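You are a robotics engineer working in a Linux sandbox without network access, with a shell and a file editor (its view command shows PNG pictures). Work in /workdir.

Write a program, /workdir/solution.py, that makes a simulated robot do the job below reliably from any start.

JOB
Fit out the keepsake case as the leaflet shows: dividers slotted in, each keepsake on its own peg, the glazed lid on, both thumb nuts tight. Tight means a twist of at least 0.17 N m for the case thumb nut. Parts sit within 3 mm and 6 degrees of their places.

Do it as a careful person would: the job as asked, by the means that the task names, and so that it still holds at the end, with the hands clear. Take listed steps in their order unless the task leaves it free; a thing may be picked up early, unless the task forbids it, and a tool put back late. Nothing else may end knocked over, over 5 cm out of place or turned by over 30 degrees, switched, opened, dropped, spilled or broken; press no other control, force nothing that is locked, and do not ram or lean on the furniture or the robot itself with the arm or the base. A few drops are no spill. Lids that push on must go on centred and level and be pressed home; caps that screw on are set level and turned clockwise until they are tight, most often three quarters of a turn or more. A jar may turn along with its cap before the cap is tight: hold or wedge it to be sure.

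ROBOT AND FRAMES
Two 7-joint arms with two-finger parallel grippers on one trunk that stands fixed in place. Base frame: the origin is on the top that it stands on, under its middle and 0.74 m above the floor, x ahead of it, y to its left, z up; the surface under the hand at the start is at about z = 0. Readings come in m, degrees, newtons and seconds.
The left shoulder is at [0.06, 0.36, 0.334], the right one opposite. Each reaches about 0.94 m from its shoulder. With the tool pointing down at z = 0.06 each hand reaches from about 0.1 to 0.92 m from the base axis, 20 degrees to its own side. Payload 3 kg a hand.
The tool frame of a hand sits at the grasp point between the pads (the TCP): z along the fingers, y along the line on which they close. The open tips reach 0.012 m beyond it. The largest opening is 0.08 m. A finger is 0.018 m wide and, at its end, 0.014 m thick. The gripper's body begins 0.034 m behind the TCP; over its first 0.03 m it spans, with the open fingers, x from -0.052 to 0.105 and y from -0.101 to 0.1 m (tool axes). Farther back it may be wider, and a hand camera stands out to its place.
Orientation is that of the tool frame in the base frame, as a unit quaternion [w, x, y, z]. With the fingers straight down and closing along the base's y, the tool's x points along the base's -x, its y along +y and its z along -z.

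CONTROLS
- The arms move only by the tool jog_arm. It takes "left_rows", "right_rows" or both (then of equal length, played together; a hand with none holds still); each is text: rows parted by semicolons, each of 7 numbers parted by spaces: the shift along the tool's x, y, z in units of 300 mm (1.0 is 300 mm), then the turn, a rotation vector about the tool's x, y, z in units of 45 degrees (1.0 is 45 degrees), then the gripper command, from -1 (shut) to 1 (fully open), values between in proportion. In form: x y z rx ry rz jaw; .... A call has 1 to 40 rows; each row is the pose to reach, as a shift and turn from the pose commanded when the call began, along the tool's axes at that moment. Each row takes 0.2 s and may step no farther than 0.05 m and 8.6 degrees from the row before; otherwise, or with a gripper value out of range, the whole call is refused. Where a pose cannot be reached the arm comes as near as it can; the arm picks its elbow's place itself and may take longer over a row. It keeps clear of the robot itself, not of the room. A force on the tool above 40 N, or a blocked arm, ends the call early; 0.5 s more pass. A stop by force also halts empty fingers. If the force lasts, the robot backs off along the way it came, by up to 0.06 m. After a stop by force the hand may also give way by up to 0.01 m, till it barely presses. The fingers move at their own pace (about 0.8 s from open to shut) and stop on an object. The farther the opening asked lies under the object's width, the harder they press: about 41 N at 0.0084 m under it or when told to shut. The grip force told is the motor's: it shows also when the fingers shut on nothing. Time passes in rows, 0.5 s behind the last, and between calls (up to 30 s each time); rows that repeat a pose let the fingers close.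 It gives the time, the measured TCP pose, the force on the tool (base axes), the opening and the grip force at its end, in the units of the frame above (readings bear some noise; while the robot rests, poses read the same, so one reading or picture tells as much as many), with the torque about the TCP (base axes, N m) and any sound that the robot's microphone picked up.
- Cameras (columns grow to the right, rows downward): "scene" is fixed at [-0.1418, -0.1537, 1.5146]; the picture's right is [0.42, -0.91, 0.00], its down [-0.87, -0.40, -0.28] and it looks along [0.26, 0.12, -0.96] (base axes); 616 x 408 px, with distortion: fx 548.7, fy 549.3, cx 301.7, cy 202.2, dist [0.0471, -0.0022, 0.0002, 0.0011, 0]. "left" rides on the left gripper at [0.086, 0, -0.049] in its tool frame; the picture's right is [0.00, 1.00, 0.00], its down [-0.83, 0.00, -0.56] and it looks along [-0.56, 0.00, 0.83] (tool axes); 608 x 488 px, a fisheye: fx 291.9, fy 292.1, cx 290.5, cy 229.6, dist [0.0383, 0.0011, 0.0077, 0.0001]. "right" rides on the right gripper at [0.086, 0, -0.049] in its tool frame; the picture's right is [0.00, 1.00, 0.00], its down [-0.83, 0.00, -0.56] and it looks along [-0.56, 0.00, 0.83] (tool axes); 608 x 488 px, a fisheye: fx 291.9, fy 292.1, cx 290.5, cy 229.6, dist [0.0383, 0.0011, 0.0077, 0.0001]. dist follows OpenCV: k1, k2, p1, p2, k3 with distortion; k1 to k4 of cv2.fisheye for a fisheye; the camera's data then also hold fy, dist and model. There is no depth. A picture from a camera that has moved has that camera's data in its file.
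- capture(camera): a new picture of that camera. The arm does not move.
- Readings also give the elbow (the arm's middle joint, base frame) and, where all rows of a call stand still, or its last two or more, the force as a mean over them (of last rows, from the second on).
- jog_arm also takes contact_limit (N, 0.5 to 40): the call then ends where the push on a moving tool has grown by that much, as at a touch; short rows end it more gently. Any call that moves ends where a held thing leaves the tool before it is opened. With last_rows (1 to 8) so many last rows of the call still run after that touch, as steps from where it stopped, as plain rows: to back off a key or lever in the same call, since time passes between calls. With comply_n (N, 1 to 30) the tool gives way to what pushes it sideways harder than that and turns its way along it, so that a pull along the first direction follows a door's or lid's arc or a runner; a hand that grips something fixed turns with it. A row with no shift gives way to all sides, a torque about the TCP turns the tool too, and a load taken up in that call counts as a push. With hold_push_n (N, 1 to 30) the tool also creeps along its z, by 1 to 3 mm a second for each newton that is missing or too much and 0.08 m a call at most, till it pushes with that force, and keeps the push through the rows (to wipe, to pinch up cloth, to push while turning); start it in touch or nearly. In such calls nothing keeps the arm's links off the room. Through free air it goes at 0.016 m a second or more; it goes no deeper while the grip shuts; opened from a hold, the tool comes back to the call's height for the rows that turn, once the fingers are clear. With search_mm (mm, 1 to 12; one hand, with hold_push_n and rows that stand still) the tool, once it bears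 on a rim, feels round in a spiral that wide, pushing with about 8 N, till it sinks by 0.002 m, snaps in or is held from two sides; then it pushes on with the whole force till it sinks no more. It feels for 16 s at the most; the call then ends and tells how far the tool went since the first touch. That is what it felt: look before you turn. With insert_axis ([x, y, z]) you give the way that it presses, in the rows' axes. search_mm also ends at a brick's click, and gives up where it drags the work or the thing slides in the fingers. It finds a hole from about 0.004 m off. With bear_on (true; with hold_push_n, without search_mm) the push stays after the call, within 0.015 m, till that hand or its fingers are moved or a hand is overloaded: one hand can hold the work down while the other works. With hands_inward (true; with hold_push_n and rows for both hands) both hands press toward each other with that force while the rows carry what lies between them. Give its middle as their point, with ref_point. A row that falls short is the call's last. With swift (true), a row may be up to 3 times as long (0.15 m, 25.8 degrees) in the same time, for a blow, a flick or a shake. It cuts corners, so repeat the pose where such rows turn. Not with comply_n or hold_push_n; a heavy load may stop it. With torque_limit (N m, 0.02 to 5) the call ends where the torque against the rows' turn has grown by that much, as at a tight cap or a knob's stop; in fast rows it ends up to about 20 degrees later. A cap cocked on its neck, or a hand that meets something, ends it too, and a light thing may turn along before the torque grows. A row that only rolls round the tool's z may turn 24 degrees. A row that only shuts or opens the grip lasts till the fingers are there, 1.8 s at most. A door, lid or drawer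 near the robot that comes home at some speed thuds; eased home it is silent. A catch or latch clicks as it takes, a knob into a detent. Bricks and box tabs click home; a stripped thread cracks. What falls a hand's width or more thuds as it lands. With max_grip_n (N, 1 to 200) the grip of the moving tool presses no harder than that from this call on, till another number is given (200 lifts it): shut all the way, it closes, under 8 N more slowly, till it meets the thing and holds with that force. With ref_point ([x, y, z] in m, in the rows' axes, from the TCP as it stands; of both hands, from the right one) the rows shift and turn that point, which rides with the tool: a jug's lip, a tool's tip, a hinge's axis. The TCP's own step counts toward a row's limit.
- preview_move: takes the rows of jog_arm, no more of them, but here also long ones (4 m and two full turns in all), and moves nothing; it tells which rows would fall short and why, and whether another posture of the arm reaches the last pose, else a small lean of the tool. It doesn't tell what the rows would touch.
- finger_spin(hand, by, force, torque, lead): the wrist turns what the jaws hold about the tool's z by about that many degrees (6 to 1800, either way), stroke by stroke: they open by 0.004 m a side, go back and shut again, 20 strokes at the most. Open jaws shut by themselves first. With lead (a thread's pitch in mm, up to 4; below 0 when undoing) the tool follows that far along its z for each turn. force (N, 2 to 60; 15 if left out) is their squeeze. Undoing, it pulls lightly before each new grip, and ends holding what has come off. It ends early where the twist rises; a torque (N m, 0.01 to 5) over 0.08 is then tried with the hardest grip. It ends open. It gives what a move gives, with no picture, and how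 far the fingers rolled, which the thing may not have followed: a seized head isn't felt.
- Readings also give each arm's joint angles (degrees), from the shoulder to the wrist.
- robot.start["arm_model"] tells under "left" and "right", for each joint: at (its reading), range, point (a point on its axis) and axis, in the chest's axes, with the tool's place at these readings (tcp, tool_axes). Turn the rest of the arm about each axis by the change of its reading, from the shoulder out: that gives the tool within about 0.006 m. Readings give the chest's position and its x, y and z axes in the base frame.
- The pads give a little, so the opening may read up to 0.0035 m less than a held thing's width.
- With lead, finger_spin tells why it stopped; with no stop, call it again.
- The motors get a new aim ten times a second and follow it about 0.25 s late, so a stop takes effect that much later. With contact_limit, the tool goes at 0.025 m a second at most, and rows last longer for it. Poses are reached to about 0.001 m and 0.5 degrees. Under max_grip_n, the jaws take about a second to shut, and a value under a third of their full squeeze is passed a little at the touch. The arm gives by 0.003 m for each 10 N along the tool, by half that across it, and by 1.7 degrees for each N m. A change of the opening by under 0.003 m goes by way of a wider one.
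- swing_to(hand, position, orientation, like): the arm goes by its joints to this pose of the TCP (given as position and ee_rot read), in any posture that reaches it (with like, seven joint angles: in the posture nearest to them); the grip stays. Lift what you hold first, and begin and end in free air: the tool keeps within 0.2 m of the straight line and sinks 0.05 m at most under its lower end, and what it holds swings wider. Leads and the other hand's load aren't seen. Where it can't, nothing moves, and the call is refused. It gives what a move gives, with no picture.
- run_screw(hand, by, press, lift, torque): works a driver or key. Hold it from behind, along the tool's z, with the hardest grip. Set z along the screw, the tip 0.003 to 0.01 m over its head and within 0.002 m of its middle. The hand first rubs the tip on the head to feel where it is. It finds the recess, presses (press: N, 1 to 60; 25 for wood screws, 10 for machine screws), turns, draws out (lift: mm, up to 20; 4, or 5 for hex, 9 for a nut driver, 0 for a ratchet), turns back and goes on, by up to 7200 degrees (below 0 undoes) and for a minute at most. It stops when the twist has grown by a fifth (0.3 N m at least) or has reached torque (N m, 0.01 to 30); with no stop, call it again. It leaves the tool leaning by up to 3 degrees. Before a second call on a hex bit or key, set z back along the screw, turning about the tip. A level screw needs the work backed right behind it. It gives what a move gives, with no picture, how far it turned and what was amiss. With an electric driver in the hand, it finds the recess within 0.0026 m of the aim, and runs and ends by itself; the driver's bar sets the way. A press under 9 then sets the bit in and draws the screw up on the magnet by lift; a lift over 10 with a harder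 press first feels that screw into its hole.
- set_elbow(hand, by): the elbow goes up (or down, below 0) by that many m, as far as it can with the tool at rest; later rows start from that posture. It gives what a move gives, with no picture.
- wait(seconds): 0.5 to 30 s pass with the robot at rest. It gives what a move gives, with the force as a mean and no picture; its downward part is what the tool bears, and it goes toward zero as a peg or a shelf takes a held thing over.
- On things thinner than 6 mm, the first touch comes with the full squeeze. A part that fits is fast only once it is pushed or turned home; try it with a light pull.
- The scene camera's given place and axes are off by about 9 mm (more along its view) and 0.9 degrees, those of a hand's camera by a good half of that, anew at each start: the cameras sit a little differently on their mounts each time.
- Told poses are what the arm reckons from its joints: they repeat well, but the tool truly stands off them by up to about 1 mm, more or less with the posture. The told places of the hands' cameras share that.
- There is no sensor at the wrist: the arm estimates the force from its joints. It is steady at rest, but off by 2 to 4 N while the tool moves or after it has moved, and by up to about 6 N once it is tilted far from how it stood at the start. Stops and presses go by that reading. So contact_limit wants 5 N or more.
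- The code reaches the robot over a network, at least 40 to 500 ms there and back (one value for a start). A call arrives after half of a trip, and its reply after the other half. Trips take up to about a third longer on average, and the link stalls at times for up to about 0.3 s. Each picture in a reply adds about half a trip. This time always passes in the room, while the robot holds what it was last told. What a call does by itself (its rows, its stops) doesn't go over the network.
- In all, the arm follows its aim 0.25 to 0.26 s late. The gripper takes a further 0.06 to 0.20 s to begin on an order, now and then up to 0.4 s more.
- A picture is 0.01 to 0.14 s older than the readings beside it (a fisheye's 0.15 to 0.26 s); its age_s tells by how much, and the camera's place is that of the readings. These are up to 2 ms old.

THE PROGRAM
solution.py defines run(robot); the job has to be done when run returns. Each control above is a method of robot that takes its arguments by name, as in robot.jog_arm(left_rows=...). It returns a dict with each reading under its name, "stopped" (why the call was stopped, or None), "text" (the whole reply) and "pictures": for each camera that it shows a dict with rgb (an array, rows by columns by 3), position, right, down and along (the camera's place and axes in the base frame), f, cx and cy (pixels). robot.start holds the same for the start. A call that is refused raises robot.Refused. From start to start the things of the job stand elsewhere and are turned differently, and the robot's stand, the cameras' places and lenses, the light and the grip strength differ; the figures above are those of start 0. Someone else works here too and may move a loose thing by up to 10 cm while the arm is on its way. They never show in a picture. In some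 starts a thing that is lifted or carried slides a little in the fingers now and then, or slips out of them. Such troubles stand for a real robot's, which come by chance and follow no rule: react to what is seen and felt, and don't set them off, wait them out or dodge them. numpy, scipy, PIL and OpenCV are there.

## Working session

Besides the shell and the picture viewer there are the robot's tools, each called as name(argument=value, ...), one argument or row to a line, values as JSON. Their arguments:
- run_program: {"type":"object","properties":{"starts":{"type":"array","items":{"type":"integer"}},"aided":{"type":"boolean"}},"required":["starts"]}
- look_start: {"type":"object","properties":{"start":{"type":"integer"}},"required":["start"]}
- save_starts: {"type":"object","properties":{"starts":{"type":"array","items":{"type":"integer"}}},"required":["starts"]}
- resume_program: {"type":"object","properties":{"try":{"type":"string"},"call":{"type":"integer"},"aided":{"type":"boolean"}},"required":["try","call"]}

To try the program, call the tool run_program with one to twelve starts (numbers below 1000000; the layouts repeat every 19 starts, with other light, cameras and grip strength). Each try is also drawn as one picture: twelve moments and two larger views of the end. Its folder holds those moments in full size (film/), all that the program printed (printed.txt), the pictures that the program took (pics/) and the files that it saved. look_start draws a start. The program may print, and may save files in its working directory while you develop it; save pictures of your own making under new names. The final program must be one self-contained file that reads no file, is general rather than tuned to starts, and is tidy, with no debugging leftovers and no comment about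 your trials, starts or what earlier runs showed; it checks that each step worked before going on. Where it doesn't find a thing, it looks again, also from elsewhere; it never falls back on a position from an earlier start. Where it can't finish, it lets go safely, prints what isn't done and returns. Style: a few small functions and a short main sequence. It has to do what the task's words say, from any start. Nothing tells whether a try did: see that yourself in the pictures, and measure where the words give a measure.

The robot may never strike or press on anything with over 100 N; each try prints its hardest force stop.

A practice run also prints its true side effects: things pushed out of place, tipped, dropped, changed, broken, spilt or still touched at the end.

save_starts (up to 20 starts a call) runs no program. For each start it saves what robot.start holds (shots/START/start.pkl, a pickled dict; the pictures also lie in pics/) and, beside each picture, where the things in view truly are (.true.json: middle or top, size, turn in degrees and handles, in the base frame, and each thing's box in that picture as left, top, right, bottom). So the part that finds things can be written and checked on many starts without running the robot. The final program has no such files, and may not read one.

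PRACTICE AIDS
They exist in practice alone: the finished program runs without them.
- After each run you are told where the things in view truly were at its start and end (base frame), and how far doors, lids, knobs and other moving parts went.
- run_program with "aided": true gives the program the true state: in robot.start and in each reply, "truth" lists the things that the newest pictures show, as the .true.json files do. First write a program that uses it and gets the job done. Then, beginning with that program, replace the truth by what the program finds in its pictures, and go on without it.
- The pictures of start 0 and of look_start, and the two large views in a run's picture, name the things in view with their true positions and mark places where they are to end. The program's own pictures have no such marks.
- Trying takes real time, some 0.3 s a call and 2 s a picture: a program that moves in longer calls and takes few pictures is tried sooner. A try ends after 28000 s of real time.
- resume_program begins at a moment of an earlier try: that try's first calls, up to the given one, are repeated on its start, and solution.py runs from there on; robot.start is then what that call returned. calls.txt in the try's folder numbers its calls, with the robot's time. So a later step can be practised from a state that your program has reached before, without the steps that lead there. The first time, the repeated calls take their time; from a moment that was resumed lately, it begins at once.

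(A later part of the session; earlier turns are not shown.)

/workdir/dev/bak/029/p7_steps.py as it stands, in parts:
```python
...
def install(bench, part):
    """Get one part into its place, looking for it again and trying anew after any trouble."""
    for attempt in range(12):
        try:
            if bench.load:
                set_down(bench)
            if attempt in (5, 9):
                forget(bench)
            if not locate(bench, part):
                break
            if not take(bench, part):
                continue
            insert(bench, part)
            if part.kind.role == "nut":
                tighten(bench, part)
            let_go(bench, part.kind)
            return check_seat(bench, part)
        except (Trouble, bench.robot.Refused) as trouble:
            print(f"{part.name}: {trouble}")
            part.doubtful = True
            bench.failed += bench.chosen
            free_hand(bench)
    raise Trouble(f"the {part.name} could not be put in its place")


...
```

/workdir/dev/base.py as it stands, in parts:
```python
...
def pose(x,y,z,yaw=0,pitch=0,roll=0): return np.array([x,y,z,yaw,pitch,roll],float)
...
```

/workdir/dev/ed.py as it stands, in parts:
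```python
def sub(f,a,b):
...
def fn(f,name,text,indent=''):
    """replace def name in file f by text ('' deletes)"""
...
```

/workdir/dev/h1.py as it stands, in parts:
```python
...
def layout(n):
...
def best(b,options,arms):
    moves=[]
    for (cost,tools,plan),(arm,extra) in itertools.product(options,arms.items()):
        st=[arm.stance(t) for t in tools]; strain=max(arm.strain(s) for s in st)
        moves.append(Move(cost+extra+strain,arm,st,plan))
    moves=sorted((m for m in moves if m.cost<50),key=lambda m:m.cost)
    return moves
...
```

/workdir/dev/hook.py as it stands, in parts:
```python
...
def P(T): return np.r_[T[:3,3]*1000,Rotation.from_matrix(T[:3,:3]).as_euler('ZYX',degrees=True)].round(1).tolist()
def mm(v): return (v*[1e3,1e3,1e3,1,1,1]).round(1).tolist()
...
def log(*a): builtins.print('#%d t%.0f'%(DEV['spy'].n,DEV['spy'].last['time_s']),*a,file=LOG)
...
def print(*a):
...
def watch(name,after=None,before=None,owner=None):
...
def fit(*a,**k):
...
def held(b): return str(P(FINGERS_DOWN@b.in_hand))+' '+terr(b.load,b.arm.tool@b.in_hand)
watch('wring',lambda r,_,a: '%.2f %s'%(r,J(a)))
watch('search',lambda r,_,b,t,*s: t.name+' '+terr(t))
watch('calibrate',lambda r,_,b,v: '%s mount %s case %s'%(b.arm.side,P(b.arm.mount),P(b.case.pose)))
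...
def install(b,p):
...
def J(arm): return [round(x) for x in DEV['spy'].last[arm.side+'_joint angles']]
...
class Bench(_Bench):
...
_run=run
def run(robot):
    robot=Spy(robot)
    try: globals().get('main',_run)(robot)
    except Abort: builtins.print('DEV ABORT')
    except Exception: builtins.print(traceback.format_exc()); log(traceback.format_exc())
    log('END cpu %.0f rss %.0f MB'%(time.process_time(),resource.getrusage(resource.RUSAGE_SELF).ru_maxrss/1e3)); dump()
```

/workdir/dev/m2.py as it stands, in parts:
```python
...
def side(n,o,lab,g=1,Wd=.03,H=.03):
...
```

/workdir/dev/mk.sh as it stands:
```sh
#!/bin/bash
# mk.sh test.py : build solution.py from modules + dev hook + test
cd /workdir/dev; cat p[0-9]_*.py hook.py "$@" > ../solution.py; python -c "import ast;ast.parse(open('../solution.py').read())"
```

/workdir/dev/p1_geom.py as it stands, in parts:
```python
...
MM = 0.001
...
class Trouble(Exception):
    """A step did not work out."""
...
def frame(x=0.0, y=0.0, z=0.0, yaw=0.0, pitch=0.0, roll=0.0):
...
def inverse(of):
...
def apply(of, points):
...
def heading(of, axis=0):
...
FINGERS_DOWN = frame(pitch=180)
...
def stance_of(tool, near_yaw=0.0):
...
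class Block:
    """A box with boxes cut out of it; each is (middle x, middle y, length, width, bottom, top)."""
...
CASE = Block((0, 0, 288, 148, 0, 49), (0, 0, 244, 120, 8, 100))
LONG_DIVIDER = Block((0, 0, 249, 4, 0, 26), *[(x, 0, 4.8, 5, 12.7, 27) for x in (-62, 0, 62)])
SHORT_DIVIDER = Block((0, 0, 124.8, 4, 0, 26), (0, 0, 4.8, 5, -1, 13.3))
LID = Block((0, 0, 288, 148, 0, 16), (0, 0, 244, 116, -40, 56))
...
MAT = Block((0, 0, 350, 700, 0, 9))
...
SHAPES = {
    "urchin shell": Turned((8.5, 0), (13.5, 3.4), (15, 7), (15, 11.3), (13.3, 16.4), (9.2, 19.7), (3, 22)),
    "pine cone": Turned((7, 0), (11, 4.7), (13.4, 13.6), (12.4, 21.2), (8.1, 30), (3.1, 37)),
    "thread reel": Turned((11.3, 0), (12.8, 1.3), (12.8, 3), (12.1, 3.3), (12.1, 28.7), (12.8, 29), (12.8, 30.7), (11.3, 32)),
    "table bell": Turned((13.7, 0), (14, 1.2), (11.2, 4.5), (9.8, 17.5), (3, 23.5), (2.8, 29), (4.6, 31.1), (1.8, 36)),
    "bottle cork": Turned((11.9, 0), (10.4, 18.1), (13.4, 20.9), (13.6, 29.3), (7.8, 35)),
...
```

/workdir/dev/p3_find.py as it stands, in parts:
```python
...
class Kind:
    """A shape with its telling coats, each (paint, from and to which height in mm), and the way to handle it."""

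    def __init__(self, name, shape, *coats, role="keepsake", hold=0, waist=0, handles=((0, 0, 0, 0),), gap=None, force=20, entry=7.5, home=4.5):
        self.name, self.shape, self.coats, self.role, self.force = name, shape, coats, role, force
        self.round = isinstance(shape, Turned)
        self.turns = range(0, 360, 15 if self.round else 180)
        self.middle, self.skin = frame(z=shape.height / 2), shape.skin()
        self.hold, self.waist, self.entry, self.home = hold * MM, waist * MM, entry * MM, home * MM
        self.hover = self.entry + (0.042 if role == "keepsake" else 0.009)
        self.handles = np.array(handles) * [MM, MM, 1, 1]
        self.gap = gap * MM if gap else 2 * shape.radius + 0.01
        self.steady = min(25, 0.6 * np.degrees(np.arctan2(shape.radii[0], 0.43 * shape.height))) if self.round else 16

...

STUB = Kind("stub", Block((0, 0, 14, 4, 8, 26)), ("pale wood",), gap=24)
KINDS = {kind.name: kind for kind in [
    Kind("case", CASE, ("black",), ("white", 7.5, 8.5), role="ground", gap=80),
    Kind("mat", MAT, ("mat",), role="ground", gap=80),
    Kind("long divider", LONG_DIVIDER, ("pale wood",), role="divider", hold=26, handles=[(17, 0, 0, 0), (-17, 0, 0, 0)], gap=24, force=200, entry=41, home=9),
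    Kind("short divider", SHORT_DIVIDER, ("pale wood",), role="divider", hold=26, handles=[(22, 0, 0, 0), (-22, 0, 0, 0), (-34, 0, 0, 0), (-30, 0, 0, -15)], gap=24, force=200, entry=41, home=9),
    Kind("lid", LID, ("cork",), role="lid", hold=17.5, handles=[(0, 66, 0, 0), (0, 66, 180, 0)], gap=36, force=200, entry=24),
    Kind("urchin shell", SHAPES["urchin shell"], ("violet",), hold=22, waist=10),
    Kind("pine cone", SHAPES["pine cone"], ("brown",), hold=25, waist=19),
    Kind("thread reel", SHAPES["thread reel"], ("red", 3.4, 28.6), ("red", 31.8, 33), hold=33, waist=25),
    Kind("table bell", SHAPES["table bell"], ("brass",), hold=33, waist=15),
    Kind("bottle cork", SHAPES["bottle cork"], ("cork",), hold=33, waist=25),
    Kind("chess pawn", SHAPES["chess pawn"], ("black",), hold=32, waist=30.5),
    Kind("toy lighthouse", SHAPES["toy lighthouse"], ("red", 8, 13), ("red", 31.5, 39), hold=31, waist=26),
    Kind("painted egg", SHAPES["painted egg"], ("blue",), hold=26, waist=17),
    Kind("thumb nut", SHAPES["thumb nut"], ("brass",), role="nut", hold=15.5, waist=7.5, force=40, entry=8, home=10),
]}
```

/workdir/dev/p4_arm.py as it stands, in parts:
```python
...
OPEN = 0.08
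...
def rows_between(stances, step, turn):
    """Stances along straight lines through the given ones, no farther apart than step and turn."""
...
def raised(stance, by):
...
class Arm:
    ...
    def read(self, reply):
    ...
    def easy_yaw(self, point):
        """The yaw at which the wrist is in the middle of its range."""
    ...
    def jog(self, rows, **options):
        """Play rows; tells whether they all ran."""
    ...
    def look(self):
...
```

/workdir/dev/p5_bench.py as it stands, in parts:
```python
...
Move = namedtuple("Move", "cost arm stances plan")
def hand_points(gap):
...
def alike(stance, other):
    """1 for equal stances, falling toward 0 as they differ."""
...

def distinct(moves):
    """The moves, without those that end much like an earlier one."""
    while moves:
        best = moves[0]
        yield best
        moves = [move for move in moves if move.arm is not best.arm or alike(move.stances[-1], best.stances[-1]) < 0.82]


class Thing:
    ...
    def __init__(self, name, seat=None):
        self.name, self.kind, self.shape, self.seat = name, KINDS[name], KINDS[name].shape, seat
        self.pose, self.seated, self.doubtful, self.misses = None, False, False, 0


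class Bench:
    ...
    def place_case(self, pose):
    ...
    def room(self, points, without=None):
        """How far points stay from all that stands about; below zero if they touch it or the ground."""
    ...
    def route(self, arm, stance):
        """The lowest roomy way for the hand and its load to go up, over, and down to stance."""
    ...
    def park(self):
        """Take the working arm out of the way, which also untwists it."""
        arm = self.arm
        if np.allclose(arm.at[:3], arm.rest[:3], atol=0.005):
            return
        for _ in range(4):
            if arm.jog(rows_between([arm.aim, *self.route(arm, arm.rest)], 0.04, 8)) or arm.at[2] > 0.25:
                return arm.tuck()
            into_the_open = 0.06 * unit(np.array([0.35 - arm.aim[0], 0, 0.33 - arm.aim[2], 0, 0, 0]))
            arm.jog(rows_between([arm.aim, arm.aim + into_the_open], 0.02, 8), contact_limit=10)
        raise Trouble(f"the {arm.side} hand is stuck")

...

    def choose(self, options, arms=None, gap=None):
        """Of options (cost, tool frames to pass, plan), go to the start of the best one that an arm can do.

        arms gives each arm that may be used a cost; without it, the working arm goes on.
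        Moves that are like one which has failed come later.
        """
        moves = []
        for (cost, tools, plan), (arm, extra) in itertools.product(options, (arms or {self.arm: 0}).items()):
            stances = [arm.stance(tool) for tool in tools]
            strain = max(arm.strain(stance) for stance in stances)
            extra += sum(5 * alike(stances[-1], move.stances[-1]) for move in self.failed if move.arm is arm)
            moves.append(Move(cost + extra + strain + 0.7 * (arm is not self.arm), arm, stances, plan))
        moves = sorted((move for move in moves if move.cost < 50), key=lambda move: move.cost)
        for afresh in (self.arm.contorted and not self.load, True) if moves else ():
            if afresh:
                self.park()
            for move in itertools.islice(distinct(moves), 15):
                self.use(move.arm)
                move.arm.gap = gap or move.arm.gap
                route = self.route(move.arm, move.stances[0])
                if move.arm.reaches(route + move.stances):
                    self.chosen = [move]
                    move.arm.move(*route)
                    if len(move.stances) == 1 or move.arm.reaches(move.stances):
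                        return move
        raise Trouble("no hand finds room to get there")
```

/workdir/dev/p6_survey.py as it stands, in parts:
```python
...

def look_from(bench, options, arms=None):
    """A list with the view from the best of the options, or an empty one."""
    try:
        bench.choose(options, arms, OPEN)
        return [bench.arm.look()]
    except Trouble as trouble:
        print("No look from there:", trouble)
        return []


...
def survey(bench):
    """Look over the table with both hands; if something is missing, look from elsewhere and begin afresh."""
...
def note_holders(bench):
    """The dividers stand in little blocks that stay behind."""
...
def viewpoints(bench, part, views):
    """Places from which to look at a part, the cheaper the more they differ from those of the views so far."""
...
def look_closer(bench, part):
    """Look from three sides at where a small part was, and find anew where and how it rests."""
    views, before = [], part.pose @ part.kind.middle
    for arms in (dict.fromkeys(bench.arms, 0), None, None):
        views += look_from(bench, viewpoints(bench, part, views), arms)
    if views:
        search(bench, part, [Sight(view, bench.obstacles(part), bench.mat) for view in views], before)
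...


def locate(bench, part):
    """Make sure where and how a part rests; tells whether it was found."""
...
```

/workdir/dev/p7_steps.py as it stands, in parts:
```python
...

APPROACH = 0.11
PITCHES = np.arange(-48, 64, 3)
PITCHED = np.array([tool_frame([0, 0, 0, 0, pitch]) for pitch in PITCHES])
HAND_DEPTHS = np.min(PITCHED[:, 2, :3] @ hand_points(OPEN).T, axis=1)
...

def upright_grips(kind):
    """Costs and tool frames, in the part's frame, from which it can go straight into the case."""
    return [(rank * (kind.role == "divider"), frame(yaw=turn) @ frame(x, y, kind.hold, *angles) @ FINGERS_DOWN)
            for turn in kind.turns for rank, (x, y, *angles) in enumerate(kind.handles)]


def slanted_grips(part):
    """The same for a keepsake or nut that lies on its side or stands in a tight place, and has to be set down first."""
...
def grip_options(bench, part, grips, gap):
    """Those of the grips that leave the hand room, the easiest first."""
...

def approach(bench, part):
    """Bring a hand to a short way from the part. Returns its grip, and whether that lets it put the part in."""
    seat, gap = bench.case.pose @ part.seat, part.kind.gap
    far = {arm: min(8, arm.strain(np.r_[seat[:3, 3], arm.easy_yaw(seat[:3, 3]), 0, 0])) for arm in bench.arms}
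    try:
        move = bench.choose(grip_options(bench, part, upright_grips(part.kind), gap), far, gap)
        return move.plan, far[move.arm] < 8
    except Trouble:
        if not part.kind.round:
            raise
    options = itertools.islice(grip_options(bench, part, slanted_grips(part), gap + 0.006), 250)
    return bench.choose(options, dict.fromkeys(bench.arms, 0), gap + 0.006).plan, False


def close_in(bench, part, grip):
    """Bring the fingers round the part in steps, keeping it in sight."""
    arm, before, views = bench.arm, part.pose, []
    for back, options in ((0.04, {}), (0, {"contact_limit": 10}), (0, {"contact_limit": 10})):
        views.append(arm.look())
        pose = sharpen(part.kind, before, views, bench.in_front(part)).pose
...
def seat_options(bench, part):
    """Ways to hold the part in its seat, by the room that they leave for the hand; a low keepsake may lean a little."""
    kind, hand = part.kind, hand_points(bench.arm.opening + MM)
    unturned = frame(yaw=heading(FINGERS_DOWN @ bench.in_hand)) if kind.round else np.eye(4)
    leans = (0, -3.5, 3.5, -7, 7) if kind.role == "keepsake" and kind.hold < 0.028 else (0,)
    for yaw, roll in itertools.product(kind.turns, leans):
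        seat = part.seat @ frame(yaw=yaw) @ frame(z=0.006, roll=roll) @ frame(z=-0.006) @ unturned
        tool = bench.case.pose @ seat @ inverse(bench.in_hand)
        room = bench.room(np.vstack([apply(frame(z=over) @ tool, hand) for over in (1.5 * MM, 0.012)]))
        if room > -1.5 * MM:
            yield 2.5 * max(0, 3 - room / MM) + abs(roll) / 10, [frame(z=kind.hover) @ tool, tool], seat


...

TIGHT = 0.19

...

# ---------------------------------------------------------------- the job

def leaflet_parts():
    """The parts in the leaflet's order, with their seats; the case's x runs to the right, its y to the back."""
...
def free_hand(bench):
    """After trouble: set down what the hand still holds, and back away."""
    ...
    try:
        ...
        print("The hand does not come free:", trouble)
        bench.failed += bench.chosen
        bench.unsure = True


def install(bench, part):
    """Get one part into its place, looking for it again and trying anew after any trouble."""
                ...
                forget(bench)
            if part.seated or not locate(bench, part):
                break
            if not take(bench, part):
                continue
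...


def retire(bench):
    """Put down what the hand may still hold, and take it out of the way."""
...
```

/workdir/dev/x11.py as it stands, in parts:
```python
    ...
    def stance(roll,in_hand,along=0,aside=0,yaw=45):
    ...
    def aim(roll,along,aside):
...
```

```bash
cd /workdir/dev; python n2.py $(cd ../runs; ls -d 032*); grep -h 'finger_spin' ../runs/032_start86/log.txt | cut -c1-250
```

```text
start59 l 24.2 s360 [361] s910 [1271] s900 [2161] w0.21 [2185]
start59 l 23.6 s360 [359] s1040 [1399] s775! [2173] w0.29 [2182]
start61 l 24.0 s360 [359] s910 [1266] s900 [2162] w0.31 [2187]
start61 r 24.0 s360 [359] s1050 [1408] s749! [2173] w0.33 [2186]
start64 l 23.4 s360 [360] s1080 [1439] s724! [2173] w0.15 s30! [2183] w0.21 [2184]
start65 l 24.1 s360 [361] s910 [1271] s900 [2167] w0.09 s2! [2180] w0.10 s2! [2181] w0.23 [2182]
start65 l 23.8 s360 [377] s880 [1258] s900 [2155] s146! [2313] w0.13 s17! [2318] w0.04 s81! [2319] w0.13 s224! [2320] w0.16 s80! [2321] w0.10
start70 r 24.1 s360 [360] s900 [1261] s900 [2161] w0.21 [2181]
start70 l 24.0 s360 [363] s900 [1268] s867! [1815] s240 [1816] w0.09 s2! [1821] w0.18 s2! [1822] w0.27 [1823]
start76 l 23.5 s360 [360] s910 [1269] s852! [1813] w0.33 [1827]
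start76 r 23.7 s360 [364] s1070 [1438] s714! [2176] w0.28 [2189]
start86 r 23.8 s360 [362] s1070 [1434] s779 [2173] w0.19 s240 [2181] w0.20 [2180]
start86 l 23.8 s360 [359] s910 [1269] s900 [2171] w0.12 s240 [2359] w0.20 [2365]
start87 l 23.7 s360 [357] s1040 [1397] s764! [2176] w0.07 s1! [2177] w0.17 s29! [2178] w0.16 s1! [2178] w0.11 s1! [2180] s29! [2179] w0.04
start88 l 23.9 s360 [362] s910 [1276] s907 [2171] w0.15 s12! [2178] w0.20 [2179]
start88 r 23.7 s360 [362] s1070 [1433] s739! [2174] w0.16 s172! [2179] w0.21 [2180]
start90 r 24.1 s360 [360] s900 [1257] s900 [2147] w0.27 [1826]
start90 r 23.4 s360 [357] s910 [1266] s900 [2165] w0.25 [2183]
start92 l 24.0 s360 [359] s910 [1268] s900 [2157] w0.18 s1! [2180] w0.25 [2181]
start92 l 24.0 s360 [360] s910 [1269] s900 [2159] w0.10 s157! [2183] w0.20 [2183]
start94 l 24.1 s360 [352] s1070 [1422] s724! [2164] w0.15 s16! [2165] w0.17 s22! [2167] w0.00 s21! [2168] w0.25 [2168]
start94 l 23.8 s360 [358] s910 [1268] s900 [2168] w0.17 s22! [2176] w0.20 [2177]
#553 t878 finger_spin  None ['fingers rolled: 360.0', 'strokes: 4'] [46, 24, 6, 125, -4, 32, -34]
#557 t944 finger_spin  None ['fingers rolled: 1070.0', 'strokes: 7'] [79, 27, -26, 125, 21, 33, 119]
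#561 t1016 finger_spin  None ['fingers rolled: 779.0', 'strokes: 7'] [48, 25, 4, 125, -5, 30, 34]
#580 t1068 finger_spin  None ['fingers rolled: 240.0', 'strokes: 5'] [49, 24, 3, 126, -3, 30, 45]
#630 t1156 finger_spin  None ['fingers rolled: 360.0', 'strokes: 3'] [74, -6, -77, 165, -21, 17, -209]
#634 t1223 finger_spin  None ['fingers rolled: 910.0', 'strokes: 6'] [82, -10, -89, 164, -36, 19, -209]
#638 t1291 finger_spin  None ['fingers rolled: 900.0', 'strokes: 6'] [82, -10, -90, 165, -38, 18, -208]
#657 t1366 finger_spin  None ['fingers rolled: 240.0', 'strokes: 7'] [78, -45, -96, 160, -76, 47, -97]
```

```bash
cd /workdir/dev; cat devlib.py f2.py | head -60; echo ------; cat t2.py; echo -----; grep -h 'take_aim goal' -B1 ../runs/032*/log.txt | head -0; python - <<'E'
import glob,re,collections
C=collections.defaultdict(list)
for f in sorted(glob.glob('/workdir/runs/032*/log.txt')):
    name=None
    for l in open(f):
        if '=====' in l: name=l.split('===== ')[1].split(' cpu')[0]
        if ' approach ' in l and 'direct' in l: side=l.split()[3]
        if 'take_aim goal' in l:
            v=eval(l.split('goal ')[1].split(' case')[0]); C[name].append((side[0],round(v[3]/15)*15,round(v[5])))
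for k,v in C.items(): print(k,collections.Counter(v).most_common(8))
E
```

```text
import pickle, glob, sys, time, json, os
D=os.path.dirname(os.path.abspath(__file__))
for f in sorted(glob.glob(D+'/p[0-9]_*.py')): exec(compile(open(f).read(),f,'exec'))
np.set_printoptions(precision=4,suppress=True,linewidth=200)
def grid(ims,n,out='/tmp/a.png'):
    h=max(i.shape[0] for i in ims); w=max(i.shape[1] for i in ims)
    W=np.zeros((h*((len(ims)+n-1)//n),w*n,3),np.uint8)
    for k,i in enumerate(ims): W[k//n*h:k//n*h+i.shape[0],k%n*w:k%n*w+i.shape[1]]=i
    cv2.imwrite(out,W)
def overlay(view,items,size=None,out=300,label='',gain=1.0):
    """items: (shape,pose); crop round the first unless size is None"""
    pts=[view.project(apply(p,edge_scan(s,p,view)[0])) for s,p in items]
    if size is None: o=np.zeros(2); sc=out/608; w,h=608,488
    else:
        s,p=items[0]; c=apply(p,[0,0,getattr(s,'height',0.02)/2]); w=h=size/np.linalg.norm(c-view.camera[:3,3])*300; o=view.project(c)-w/2; sc=out/w
    im=cv2.warpAffine(view.image[...,::-1],np.array([[sc,0,-o[0]*sc],[0,sc,-o[1]*sc]]),(int(w*sc),int(h*sc)),flags=cv2.INTER_CUBIC)
    im=(255*(np.clip(im,0,255)/255)**(1/gain)).astype(np.uint8)
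    for q,col in zip(pts,itertools.cycle([(0,255,0),(0,0,255),(255,255,0)])):
        for p in q: cv2.circle(im,tuple(np.round((p-o)*sc*16).astype(int)),12,col,-1,cv2.LINE_AA,4)
    im=np.ascontiguousarray(im[::-1,::-1]); cv2.putText(im,label,(3,13),0,.45,(0,255,255),1); return im
def P(T): return np.r_[T[:3,3]*1000,Rotation.from_matrix(T[:3,:3]).as_euler('ZYX',degrees=True)].round(2)
def true_pose(t): return frame(*t['centre'][:2],t['foot_top_z'][0],t['yaw'])
def load(path):
    s=pickle.load(open(path,'rb')); T={}
    for c in s.values():
        for t in c.get('truth') or []: T.setdefault(t['name'],[]); (t not in T[t['name']]) and T[t['name']].append(t)
    return s,T

def loadrun(run):
    d=pickle.load(open(f'{D}/../runs/{run}/shots.pkl','rb'))
    for c in d['shots'].values(): c['rgb']=cv2.imdecode(c['rgb'],1)
    return d

class Run:
    def __init__(s,name,tail=False):
        s.dir=f'{D}/../runs/{name}'; m=pickle.load(open(s.dir+'/meta.pkl','rb')); s.shots=m['shots']; s.states=m['states']
        s.files=dict(zip(sorted(s.shots),sorted((f for f in glob.glob(s.dir+'/pics/*.png') if not os.path.basename(f).startswith('000')),key=lambda f:int(os.path.basename(f).split('_')[0]))[(-len(s.shots) if tail else 0):] ))
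        s.mounts=dict(zip(('left','right'),s.states[-1]['mounts'])) if s.states else {}
    def view(s,n,mount=None):
        c=dict(s.shots[n]); c['rgb']=cv2.imread(s.files[n])[...,::-1]
        v=View(c,c['opening'],s.mounts[c['hand']] if mount is None else mount); v.hand=c['hand']; v.n=n; v.truth=c['truth']; return v
def lines(view,segs,col=(0,255,0),sc=1):
    im=cv2.resize(np.uint8(view.image[...,::-1]),None,fx=sc,fy=sc,interpolation=cv2.INTER_CUBIC)
    for a,b in segs:
        p=np.linspace(a,b,40); q=view.project(p); ok=np.linalg.norm((q-view.centre)/view.focal,axis=1)<1.1
        for u in q[ok]: cv2.circle(im,tuple(np.round((u*sc+(sc-1)/2)*16).astype(int)),14,col,-1,cv2.LINE_AA,4)
    return np.ascontiguousarray(im[::-1,::-1])
def recal(r):
    """mounts from all seven first views (old runs used four)"""
    f=r.dir+'/mounts.pkl'
    if not os.path.exists(f):
        ns=[n for n in sorted(r.shots) if n<=r.states[0]['call']]
        pickle.dump({h:fit_mount([r.view(n,np.eye(4)) for n in [n for n in ns if r.shots[n]['hand']==h][:7]],r.states[0]['case'])[0] for h in ('left','right')},open(f,'wb'))
    r.mounts=pickle.load(open(f,'rb')); return r
from f1 import *
def parts():
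    ps=[Thing('long divider',frame(z=FLOOR))]+[Thing('short divider',frame(x,0,FLOOR,90)) for x in (-CELL,CELL,0)]
    ps+=[Thing(n,frame((i%4-1.5)*CELL,(.5-i//4)*CELL,FLOOR)) for i,n in enumerate(list(SHAPES)[:8])]
    return ps+[Thing('lid',frame(z=RIM))]+[Thing('thumb nut',frame(s*STUD_X,0,RIM+LID_HEIGHT)) for s in (1,-1)]
class Fake:
------
from h1 import *
b=layout(0)
class A: pass
for i,part in enumerate(b.parts):
    b.load=part; k=part.kind
    op={'divider':3.2,'lid':15.7,'nut':24}.get(k.role) or {'urchin shell':28.5,'pine cone':25,'thread reel':24,'table bell':8,'bottle cork':26,'chess pawn':16,'toy lighthouse':20,'painted egg':25}[k.name]
    for c,grip in upright_grips(k)[:len(k.handles)]:
        ih=inverse(grip); hand=hand_points((op+1)*MM); unt=frame(yaw=heading(FINGERS_DOWN@ih)) if k.round else np.eye(4); out=[]
        leans = (0, -3.5, 3.5, -7, 7) if k.role == "keepsake" and k.hold < 0.028 else (0,)
        for yaw,roll in itertools.product(k.turns,leans):
            seat=part.seat@frame(yaw=yaw)@frame(z=.006,roll=roll)@frame(z=-.006)@unt; tool=b.case.pose@seat@inverse(ih)
            out.append((round(b.room(np.vstack([apply(frame(z=o*MM)@tool,hand) for o in (1.5,12)]))*1e3,1),yaw,roll))
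        print(k.name,sorted(out,reverse=True)[:8])
    part.seated=True; b.load=None; b.place_case(b.case.pose)
-----
long divider [(('l', -90, 0), 7), (('r', 90, 0), 5), (('r', 75, 0), 1)]
short divider [(('r', 180, 0), 18), (('r', 0, 0), 9), (('l', 0, 0), 5), (('r', 165, 0), 3), (('l', -180, 0), 2)]
urchin shell [(('r', 135, -7), 12), (('l', -45, 7), 11), (('l', -150, -7), 4), (('l', -90, 7), 3), (('l', 0, 8), 3), (('r', -45, 7), 2), (('l', 0, 7), 2), (('r', 120, -7), 1)]
pine cone [(('l', 0, 0), 9), (('r', 180, 0), 2), (('r', 165, 0), 1)]
thread reel [(('l', 0, 0), 6), (('r', 135, 0), 2), (('r', 180, 0), 2), (('l', -60, 0), 1), (('r', 0, 0), 1)]
table bell [(('l', -90, 0), 7), (('l', -75, 0), 2), (('r', 90, 0), 1), (('r', 150, 0), 1), (('r', 75, 0), 1)]
bottle cork [(('r', 135, 0), 5), (('l', -45, 0), 4), (('l', -135, 0), 2), (('r', 45, 0), 1), (('l', -60, 0), 1)]
chess pawn [(('l', -75, 0), 7), (('l', -90, 0), 4), (('r', 105, 0), 3), (('l', -60, 0), 1)]
toy lighthouse [(('l', -45, 0), 5), (('l', -135, 0), 4), (('r', 135, 0), 1), (('l', -30, 0), 1), (('r', 120, 0), 1)]
painted egg [(('l', -45, -4), 5), (('l', -45, -3), 4), (('r', 135, 4), 3), (('r', 135, 3), 1), (('l', -60, -4), 1)]
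lid [(('l', -90, 0), 7), (('r', 90, 0), 6), (('l', -90, 1), 2), (('r', 90, -1), 1), (('l', -105, 0), 1)]
thumb nut [(('l', -90, 0), 8), (('r', 90, 0), 4), (('l', -75, 0), 3), (('l', -60, 0), 2), (('r', 105, 0), 2), (('l', -45, 0), 1), (('r', 135, 0), 1), (('l', -105, 0), 1)]
```

```bash
cd /workdir/dev; cat > e40.py <<'E'
from ed import *
# ---- kinds
sub('p3_find.py','''    """A shape with its telling coats, each (paint, from and to which height in mm), and the way to handle it."""

    def __init__(self, name, shape, *coats, role="keepsake", hold=0, waist=0, handles=((0, 0, 0, 0),), gap=None, force=20, entry=7.5, home=4.5):
        self.name, self.shape, self.coats, self.role, self.force = name, shape, coats, role, force
''','''    """A shape with its telling coats, each (paint, from and to which height), and the way to handle it; sizes in mm.

    It is gripped at the height hold (lying: at waist) by one of its handles (x, y, yaw, pitch, roll). It meets its
    seat at the height entry, may go in with one of the leans, and is in when it has come down to home.
    """

    def __init__(self, name, shape, *coats, role="keepsake", hold=0, waist=0, handles=((0, 0),), gap=None, force=20,
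                 entry=7.5, home=4.5, leans=(0,)):
        self.name, self.shape, self.coats, self.role, self.force, self.leans = name, shape, coats, role, force, leans
''')
sub('p3_find.py','''        self.handles = np.array(handles) * [MM, MM, 1, 1]
''','''        self.handles = [frame(x * MM, y * MM, self.hold, *angles) @ FINGERS_DOWN for x, y, *angles in handles]
''')
s=open('p3_find.py').read()
a=s.index('STUB = Kind(')
s=s[:a]+'''STUB = Kind("stub", Block((0, 0, 14, 4, 8, 26)), ("pale wood",), gap=24)
AS_DIVIDER = {"role": "divider", "hold": 26, "gap": 24, "force": 200, "entry": 41, "home": 9}
KINDS = {kind.name: kind for kind in [
    Kind("case", CASE, ("black",), ("white", 7.5, 8.5), role="ground", gap=80),
    Kind("mat", MAT, ("mat",), role="ground", gap=80),
    Kind("long divider", LONG_DIVIDER, ("pale wood",), handles=[(17, 0), (-17, 0)], **AS_DIVIDER),
    Kind("short divider", SHORT_DIVIDER, ("pale wood",), handles=[(22, 0), (-22, 0), (-34, 0), (-30, 0, 0, -15)], **AS_DIVIDER),
    Kind("lid", LID, ("cork",), role="lid", hold=17.5, handles=[(0, 66), (0, 66, 180)], gap=36, force=200, entry=24),
    Kind("urchin shell", SHAPES["urchin shell"], ("violet",), hold=21, waist=10, home=5,
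         handles=[(0, -1.5, 0, 0, 7), (0, 1.5, 0, 0, -7)]),
    Kind("pine cone", SHAPES["pine cone"], ("brown",), hold=25, waist=19),
    Kind("thread reel", SHAPES["thread reel"], ("red", 3.4, 28.6), ("red", 31.8, 33), hold=33, waist=25),
    Kind("table bell", SHAPES["table bell"], ("brass",), hold=33, waist=15),
    Kind("bottle cork", SHAPES["bottle cork"], ("cork",), hold=33, waist=25),
    Kind("chess pawn", SHAPES["chess pawn"], ("black",), hold=32, waist=30.5),
    Kind("toy lighthouse", SHAPES["toy lighthouse"], ("red", 8, 13), ("red", 31.5, 39), hold=31, waist=26),
    Kind("painted egg", SHAPES["painted egg"], ("blue",), hold=26, waist=17, leans=(0, -3.5, 3.5)),
    Kind("thumb nut", SHAPES["thumb nut"], ("brass",), role="nut", hold=15.5, waist=7.5, force=40, entry=8, home=10),
]}
'''
open('p3_find.py','w').write(s)
# ---- bench
sub('p5_bench.py','''        self.pose, self.seated, self.doubtful, self.misses = None, False, False, 0
''','''        self.pose, self.misses = None, 0
        self.doubtful, self.seated, self.slack = False, False, False
''')
sub('p5_bench.py','''        for _ in range(4):
            if arm.jog(rows_between([arm.aim, *self.route(arm, arm.rest)], 0.04, 8)) or arm.at[2] > 0.25:
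''','''        for high_enough in (0.25, 0.22, 0.18, 0.14):
            if arm.jog(rows_between([arm.aim, *self.route(arm, arm.rest)], 0.04, 8)) or arm.at[2] > high_enough:
''')
sub('p5_bench.py','''    def choose(self, options, arms=None, gap=None):
        """Of options (cost, tool frames to pass, plan), go to the start of the best one that an arm can do.

        arms gives each arm that may be used a cost; without it, the working arm goes on.
        Moves that are like one which has failed come later.
        """
        moves = []
        for (cost, tools, plan), (arm, extra) in itertools.product(options, (arms or {self.arm: 0}).items()):
            stances = [arm.stance(tool) for tool in tools]
            strain = max(arm.strain(stance) for stance in stances)
            extra += sum(5 * alike(stances[-1], move.stances[-1]) for move in self.failed if move.arm is arm)
            moves.append(Move(cost + extra + strain + 0.7 * (arm is not self.arm), arm, stances, plan))
''','''    def choose(self, options, toll=None, gap=None):
        """Of options (cost, tool frames to pass, plan), go to the start of the best one that an arm can do.

        With toll(arm, plan), a further cost, either arm may be used; without it, the working arm goes on.
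        Moves that are like one which has failed come later.
        """
        moves = []
        for (cost, tools, plan), arm in itertools.product(options, self.arms if toll else [self.arm]):
            stances = [arm.stance(tool) for tool in tools]
            cost += max(arm.strain(stance) for stance in stances) + (toll(arm, plan) if toll else 0)
            cost += sum(5 * alike(stances[-1], move.stances[-1]) for move in self.failed if move.arm is arm)
            moves.append(Move(cost + 0.7 * (arm is not self.arm), arm, stances, plan))
''')
sub('p5_bench.py','''def distinct(moves):''','''def either_arm(arm, plan):
    """A toll that favours no arm."""
    return 0


def distinct(moves):''')
# ---- survey
sub('p6_survey.py','''def look_from(bench, options, arms=None):''','''def look_from(bench, options, toll=None):''')
sub('p6_survey.py','''bench.choose(options, arms, OPEN)''','''bench.choose(options, toll, OPEN)''')
sub('p6_survey.py','''    for arms in (dict.fromkeys(bench.arms, 0), None, None):
        views += look_from(bench, viewpoints(bench, part, views), arms)''','''    for toll in (either_arm, None, None):
        views += look_from(bench, viewpoints(bench, part, views), toll)''')
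# ---- steps
fn('p7_steps.py','upright_grips','''
def upright_grips(kind):
    """Costs and tool frames, in the part's frame, from which it can go straight into the case."""
    return [(rank * (kind.role == "divider"), frame(yaw=turn) @ handle)
            for turn in kind.turns for rank, handle in enumerate(kind.handles)]
''')
fn('p7_steps.py','approach','''
def approach(bench, part):
    """Bring a hand to a short way from the part. Returns its grip, and whether that lets it put the part in."""
    seat, gap = (bench.case.pose @ part.seat)[:3, 3], part.kind.gap

    def toll(arm, grip):
        """The arm has to reach the seat, and a rolled hand has to lean away from the case's corner there."""
        wrong_roll = arm.sign * stance_of(grip)[5] < -1
        return DETOUR if wrong_roll else min(DETOUR, arm.strain(np.r_[seat, arm.easy_yaw(seat), 0, 0]))

    try:
        move = bench.choose(grip_options(bench, part, upright_grips(part.kind), gap), toll, gap)
        return move.plan, toll(move.arm, move.plan) < DETOUR
    except Trouble:
        if not part.kind.round:
            raise
    options = itertools.islice(grip_options(bench, part, slanted_grips(part), gap + 0.006), 250)
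    return bench.choose(options, either_arm, gap + 0.006).plan, False
''')
sub('p7_steps.py','APPROACH = 0.11\n','APPROACH = 0.11\nDETOUR = 8  # the cost of having to set a part down and take it anew\n')
sub('p7_steps.py','''by the room that they leave for the hand; a low keepsake may lean a little."""''','''by the room that they leave for the hand."""''')
sub('p7_steps.py','''    leans = (0, -3.5, 3.5, -7, 7) if kind.role == "keepsake" and kind.hold < 0.028 else (0,)
    for yaw, roll in itertools.product(kind.turns, leans):''','''    for yaw, roll in itertools.product(kind.turns, kind.leans):''')
s=open('p7_steps.py').read()
a=s.index('TIGHT = 0.19'); b=s.index('# ---------------------------------------------------------------- the job')
s=s[:a]+'''TIGHT, FIRM = 0.19, 0.26


def spin(bench, part, nut, by, force, torque):
    """Turn the nut clockwise and centre the fingers on it anew; returns its pose and whether the twist was reached."""
    arm, seat = bench.arm, bench.case.pose @ part.seat
    reply = arm.read(bench.robot.finger_spin(hand=arm.side, by=by, force=force, torque=torque, lead=1.0))
    arm.aim, arm.gap = arm.at, arm.opening
    guess = frame(*arm.at[:2], max(seat[2, 3], nut[2, 3] - reply["fingers rolled"] / 360 * MM))
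    nut, support, _ = fit(part.shape, guess, [arm.look()], (1.5, 1.5, 1), (0.1, 0.1, 0.01))
    if support < 0.5:
        raise Trouble("it did not take the thread")
    part.seated = True
    bench.place_case(frame(*(nut - seat)[:2, 3]) @ bench.case.pose)
    arm.move(np.r_[nut[:2, 3], nut[2, 3] + part.kind.hold, arm.aim[3], 0, 0])
    return nut, bool(reply["stopped"])


def tighten(bench, part):
    """Spin the nut down its stud until it is on the lid and tight, then give it a last firm turn."""
    nut, bench.load, part.slack = bench.arm.tool @ bench.in_hand, None, True
    for by, force in ((360, 20), (1080, 20), (1080, 20), (480, 42), (480, 42)):
        nut, stopped = spin(bench, part, nut, by, force, TIGHT)
        if stopped and nut[2, 3] < part.pose[2, 3] + 1.5 * MM:
            part.slack = False
            break
    spin(bench, part, nut, 360, 42, FIRM)


'''+s[b:]
open('p7_steps.py','w').write(s)
sub('p7_steps.py','''            if part.seated or not locate(bench, part):
                break
''','''            if not locate(bench, part):
                break
''')
sub('p7_steps.py','''            bench.failed += bench.chosen
            free_hand(bench)
    raise''','''            bench.failed += bench.chosen
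            free_hand(bench)
            if part.seated:
                return
    raise''')
fn('p7_steps.py','run','''
def run(robot):
    bench = Bench(robot, leaflet_parts())
    try:
        for bench.arm in bench.arms:
            bench.arm.move(raised(bench.arm.aim, max(0, 0.37 - bench.arm.aim[2])))
            bench.park()
        survey(bench)
        note_holders(bench)
        for part in bench.parts:
            install(bench, part)
    except (Trouble, robot.Refused) as trouble:
        print("Stopped:", trouble)
    retire(bench)
    undone = [part.name + " (not felt to be tight)" * part.seated for part in bench.parts if part.slack or not part.seated]
    print("Not done: " + ", ".join(undone) if undone else "The case is fitted out.")
''')
sub('hook.py',"watch('wring',lambda r,_,a: '%.2f %s'%(r,J(a)))\n","watch('spin',lambda r,_,b,p,n,by,f,tq: 'tq %s over seat %.1f case %s'%(tq,(r[0][2,3]-p.pose[2,3])*1e3,P(b.case.pose)[:2]))\n")
sub('h1.py','''    for (cost,tools,plan),(arm,extra) in itertools.product(options,arms.items()):
''','''    for (cost,tools,plan),(arm,extra) in itertools.product(options,arms.items()):
        if extra is not None and arm.sign*stance_of(plan)[5]<-1 and abs(stance_of(plan)[4])<1 and abs(abs(stance_of(plan)[5])-7)<.1: extra=8
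''')
E
python e40.py; cat > t3.py <<'E'
from h1 import *
b=layout(0)
for i,part in enumerate(b.parts):
    b.load=part; k=part.kind
    op={'divider':3.2,'lid':15.7,'nut':24}.get(k.role) or {'urchin shell':28.5,'pine cone':25,'thread reel':24,'table bell':8,'bottle cork':26,'chess pawn':16,'toy lighthouse':20,'painted egg':25}[k.name]
    for op in ([op,29.5,30.2] if i==4 else [op,op+1.5]):
      for c,grip in upright_grips(k)[:len(k.handles)]:
        ih=inverse(grip); hand=hand_points((op+1)*MM); unt=frame(yaw=heading(FINGERS_DOWN@ih)) if k.round else np.eye(4); out=[]
        for yaw,roll in itertools.product(k.turns,k.leans):
            seat=part.seat@frame(yaw=yaw)@frame(z=.006,roll=roll)@frame(z=-.006)@unt; tool=b.case.pose@seat@inverse(ih)
            out.append((float(round(b.room(np.vstack([apply(frame(z=o*MM)@tool,hand) for o in (1.5,12)]))*1e3,1)),round(stance_of(tool)[3]),round(stance_of(tool)[5])))
        print(k.name,op,sorted(out,reverse=True)[:7])
    part.seated=True; b.load=None; b.place_case(b.case.pose)
E
export OMP_NUM_THREADS=1 OPENBLAS_NUM_THREADS=1; python t3.py; grep -h -A8 '===== urchin' ../runs/032*/log.txt | grep 'take width' | cut -d' ' -f5 | tr '\n' ' '
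```

```text
long divider 3.2 [(15.5, 90, 0), (15.5, -90, 0)]
long divider 3.2 [(15.0, 90, 0), (15.0, -90, 0)]
long divider 4.7 [(15.5, 90, 0), (15.5, -90, 0)]
long divider 4.7 [(15.0, 90, 0), (15.0, -90, 0)]
short divider 3.2 [(1.0, 0, 0), (1.0, -180, 0)]
short divider 3.2 [(1.0, 0, 0), (1.0, -180, 0)]
short divider 3.2 [(6.5, 0, 0), (6.5, -180, 0)]
short divider 3.2 [(13.5, 0, 0), (13.5, -180, 0)]
short divider 4.7 [(1.0, 0, 0), (1.0, -180, 0)]
short divider 4.7 [(1.0, 0, 0), (1.0, -180, 0)]
short divider 4.7 [(6.5, 0, 0), (6.5, -180, 0)]
short divider 4.7 [(13.5, 0, 0), (13.5, -180, 0)]
short divider 3.2 [(1.0, 0, 0), (1.0, -180, 0)]
short divider 3.2 [(1.0, 0, 0), (1.0, -180, 0)]
short divider 3.2 [(6.5, 0, 0), (6.5, -180, 0)]
short divider 3.2 [(13.5, 0, 0), (13.5, -180, 0)]
short divider 4.7 [(1.0, 0, 0), (1.0, -180, 0)]
short divider 4.7 [(1.0, 0, 0), (1.0, -180, 0)]
short divider 4.7 [(6.5, 0, 0), (6.5, -180, 0)]
short divider 4.7 [(13.5, 0, 0), (13.5, -180, 0)]
short divider 3.2 [(11.0, 0, 0), (11.0, -180, 0)]
short divider 3.2 [(11.0, 0, 0), (11.0, -180, 0)]
short divider 3.2 [(15.5, 0, 0), (15.5, -180, 0)]
short divider 3.2 [(13.5, 0, 0), (13.5, -180, 0)]
short divider 4.7 [(11.0, 0, 0), (11.0, -180, 0)]
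short divider 4.7 [(11.0, 0, 0), (11.0, -180, 0)]
short divider 4.7 [(15.5, 0, 0), (15.5, -180, 0)]
short divider 4.7 [(13.5, 0, 0), (13.5, -180, 0)]
urchin shell 28.5 [(0.9, -45, 7), (-1.0, 0, 7), (-1.0, -30, 7), (-1.0, -60, 7), (-1.0, -90, 7), (-1.7, 15, 7), (-1.7, -15, 7)]
urchin shell 28.5 [(0.9, 135, -7), (-1.0, 150, -7), (-1.0, 120, -7), (-1.0, 90, -7), (-1.0, -180, -7), (-1.7, 165, -7), (-1.7, 105, -7)]
urchin shell 29.5 [(0.6, -45, 7), (-1.1, 0, 7), (-1.1, -90, 7), (-1.4, -30, 7), (-1.4, -60, 7), (-1.8, 30, 7), (-1.9, -120, 7)]
urchin shell 29.5 [(0.6, 135, -7), (-1.1, 90, -7), (-1.1, -180, -7), (-1.4, 150, -7), (-1.4, 120, -7), (-1.8, -150, -7), (-1.9, 60, -7)]
urchin shell 30.2 [(0.5, -45, 7), (-1.3, 0, 7), (-1.3, -90, 7), (-1.7, -30, 7), (-1.7, -60, 7), (-1.8, 30, 7), (-1.9, -120, 7)]
urchin shell 30.2 [(0.5, 135, -7), (-1.3, 90, -7), (-1.3, -180, -7), (-1.7, 150, -7), (-1.7, 120, -7), (-1.8, -150, -7), (-1.9, 60, -7)]
pine cone 25 [(3.0, 0, 0), (3.0, -180, 0), (2.0, 150, 0), (2.0, 30, 0), (2.0, -30, 0), (2.0, -150, 0), (1.6, 165, 0)]
pine cone 26.5 [(2.2, 0, 0), (2.2, -180, 0), (1.3, 150, 0), (1.3, 30, 0), (1.3, -30, 0), (1.3, -150, 0), (0.8, 165, 0)]
thread reel 24 [(3.5, 0, 0), (3.5, -180, 0), (2.7, 135, 0), (2.7, 45, 0), (2.7, -45, 0), (2.7, -135, 0), (2.5, 90, 0)]
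thread reel 25.5 [(2.8, 0, 0), (2.8, -180, 0), (2.5, 135, 0), (2.5, 45, 0), (2.5, -45, 0), (2.5, -135, 0), (2.1, 90, 0)]
table bell 8 [(7.0, 45, 0), (7.0, -135, 0), (6.9, 90, 0), (6.9, 0, 0), (6.9, -90, 0), (6.9, -180, 0), (5.5, 105, 0)]
table bell 9.5 [(6.5, 45, 0), (6.5, -135, 0), (6.1, 90, 0), (6.1, 0, 0), (6.1, -90, 0), (6.1, -180, 0), (5.5, 105, 0)]
bottle cork 26 [(2.5, 135, 0), (2.5, 45, 0), (2.5, -45, 0), (2.5, -135, 0), (1.8, 90, 0), (1.8, 0, 0), (1.8, -90, 0)]
bottle cork 27.5 [(2.5, 135, 0), (2.5, 45, 0), (2.5, -45, 0), (2.5, -135, 0), (1.1, 90, 0), (1.1, 0, 0), (1.1, -90, 0)]
chess pawn 16 [(7.5, 0, 0), (7.5, -180, 0), (5.9, 30, 0), (5.9, 15, 0), (5.9, -150, 0), (5.9, -165, 0), (4.5, 135, 0)]
chess pawn 17.5 [(6.7, 0, 0), (6.7, -180, 0), (5.2, 30, 0), (5.2, 15, 0), (5.2, -150, 0), (5.2, -165, 0), (4.5, 135, 0)]
toy lighthouse 20 [(5.5, 0, 0), (5.5, -180, 0), (4.1, 150, 0), (4.1, -30, 0), (4.0, 165, 0), (4.0, -15, 0), (3.6, 30, 0)]
toy lighthouse 21.5 [(4.7, 0, 0), (4.7, -180, 0), (3.5, 150, 0), (3.5, 135, 0), (3.5, 45, 0), (3.5, 30, 0), (3.5, -30, 0)]
painted egg 25 [(2.4, 135, 4), (2.4, -45, -4), (1.0, 135, 0), (1.0, -45, 0), (0.4, 90, 4), (0.4, 0, -4), (0.4, -90, -4)]
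painted egg 26.5 [(1.9, 135, 4), (1.9, -45, -4), (0.4, 135, 0), (0.4, 90, 4), (0.4, 0, -4), (0.4, -45, 0), (0.4, -90, -4)]
lid 15.7 [(7.0, 90, 0), (7.0, -90, 0)]
lid 15.7 [(7.0, 90, 0), (7.0, -90, 0)]
lid 17.2 [(7.0, 90, 0), (7.0, -90, 0)]
lid 17.2 [(7.0, 90, 0), (7.0, -90, 0)]
thumb nut 24 [(5.0, 165, 0), (5.0, 150, 0), (5.0, 135, 0), (5.0, 120, 0), (5.0, 105, 0), (5.0, 90, 0), (5.0, 75, 0)]
thumb nut 25.5 [(5.0, 165, 0), (5.0, 150, 0), (5.0, 135, 0), (5.0, 120, 0), (5.0, 105, 0), (5.0, 90, 0), (5.0, 75, 0)]
thumb nut 24 [(5.0, 165, 0), (5.0, 150, 0), (5.0, 135, 0), (5.0, 120, 0), (5.0, 105, 0), (5.0, 90, 0), (5.0, 75, 0)]
thumb nut 25.5 [(5.0, 165, 0), (5.0, 150, 0), (5.0, 135, 0), (5.0, 120, 0), (5.0, 105, 0), (5.0, 90, 0), (5.0, 75, 0)]
28.5 28.8 28.7 28.6 28.3 28.4 28.5 28.6 28.6 29.0 28.5 
```

```bash
cd /workdir/dev; python - <<'E'
from ed import *
sub('p7_steps.py','if room > -1.5 * MM:','if room > -0.5 * MM:')
E
cat mksub.py; export OMP_NUM_THREADS=1 OPENBLAS_NUM_THREADS=1; timeout 500 python h1.py 7 18 11 4 10 13 2>&1 | grep -i 'shell\|Error\|Trace' | cut -c1-200
```

```text
"""mksub.py OUT limit patience n:i,j,k ... : dev add-on that lets each layout do only some parts"""
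import json,sys
sig={}
for n in range(19):
    d=json.load(open(f'/workdir/shots/{n}/pics/000_scene.true.json')); ts=d if isinstance(d,list) else d['things']
    sig[n]={t['name']:t['centre'][:2] for t in ts if t['name'] in ('keepsake case','pine cone','painted egg','chess pawn','urchin shell','glazed case lid')}
sub={int(a.split(':')[0]):[int(i) for i in a.split(':')[1].split(',')] for a in sys.argv[4:]}
open(sys.argv[1],'w').write(f'''

SIG={sig}
SUB={sub}
def main(robot):
    DEV['limit'],DEV['patience']={sys.argv[2]},{sys.argv[3]}
    T={{t['name']:t['centre'][:2] for t in robot.start.get('truth') or []}}
    n=min(SIG,key=lambda n:np.mean([np.linalg.norm(np.subtract(T[k],v)) for k,v in SIG[n].items() if k in T] or [9]))
    if T and n in SUB: DEV['subset']=SUB[n]
    log('layout',n,DEV.get('subset'))
    _run(robot)
''')
```

```bash
cd /workdir/dev; python mksub.py s1.py 1300 5 7:0,1,4 18:4,12,13 11:0,1,4 4:0,1,4 10:4,12,13 13:0,1,4; ./mk.sh s1.py; mkdir -p bak/034; cp p[0-9]_*.py bak/034/
```

```text
(no output)
```

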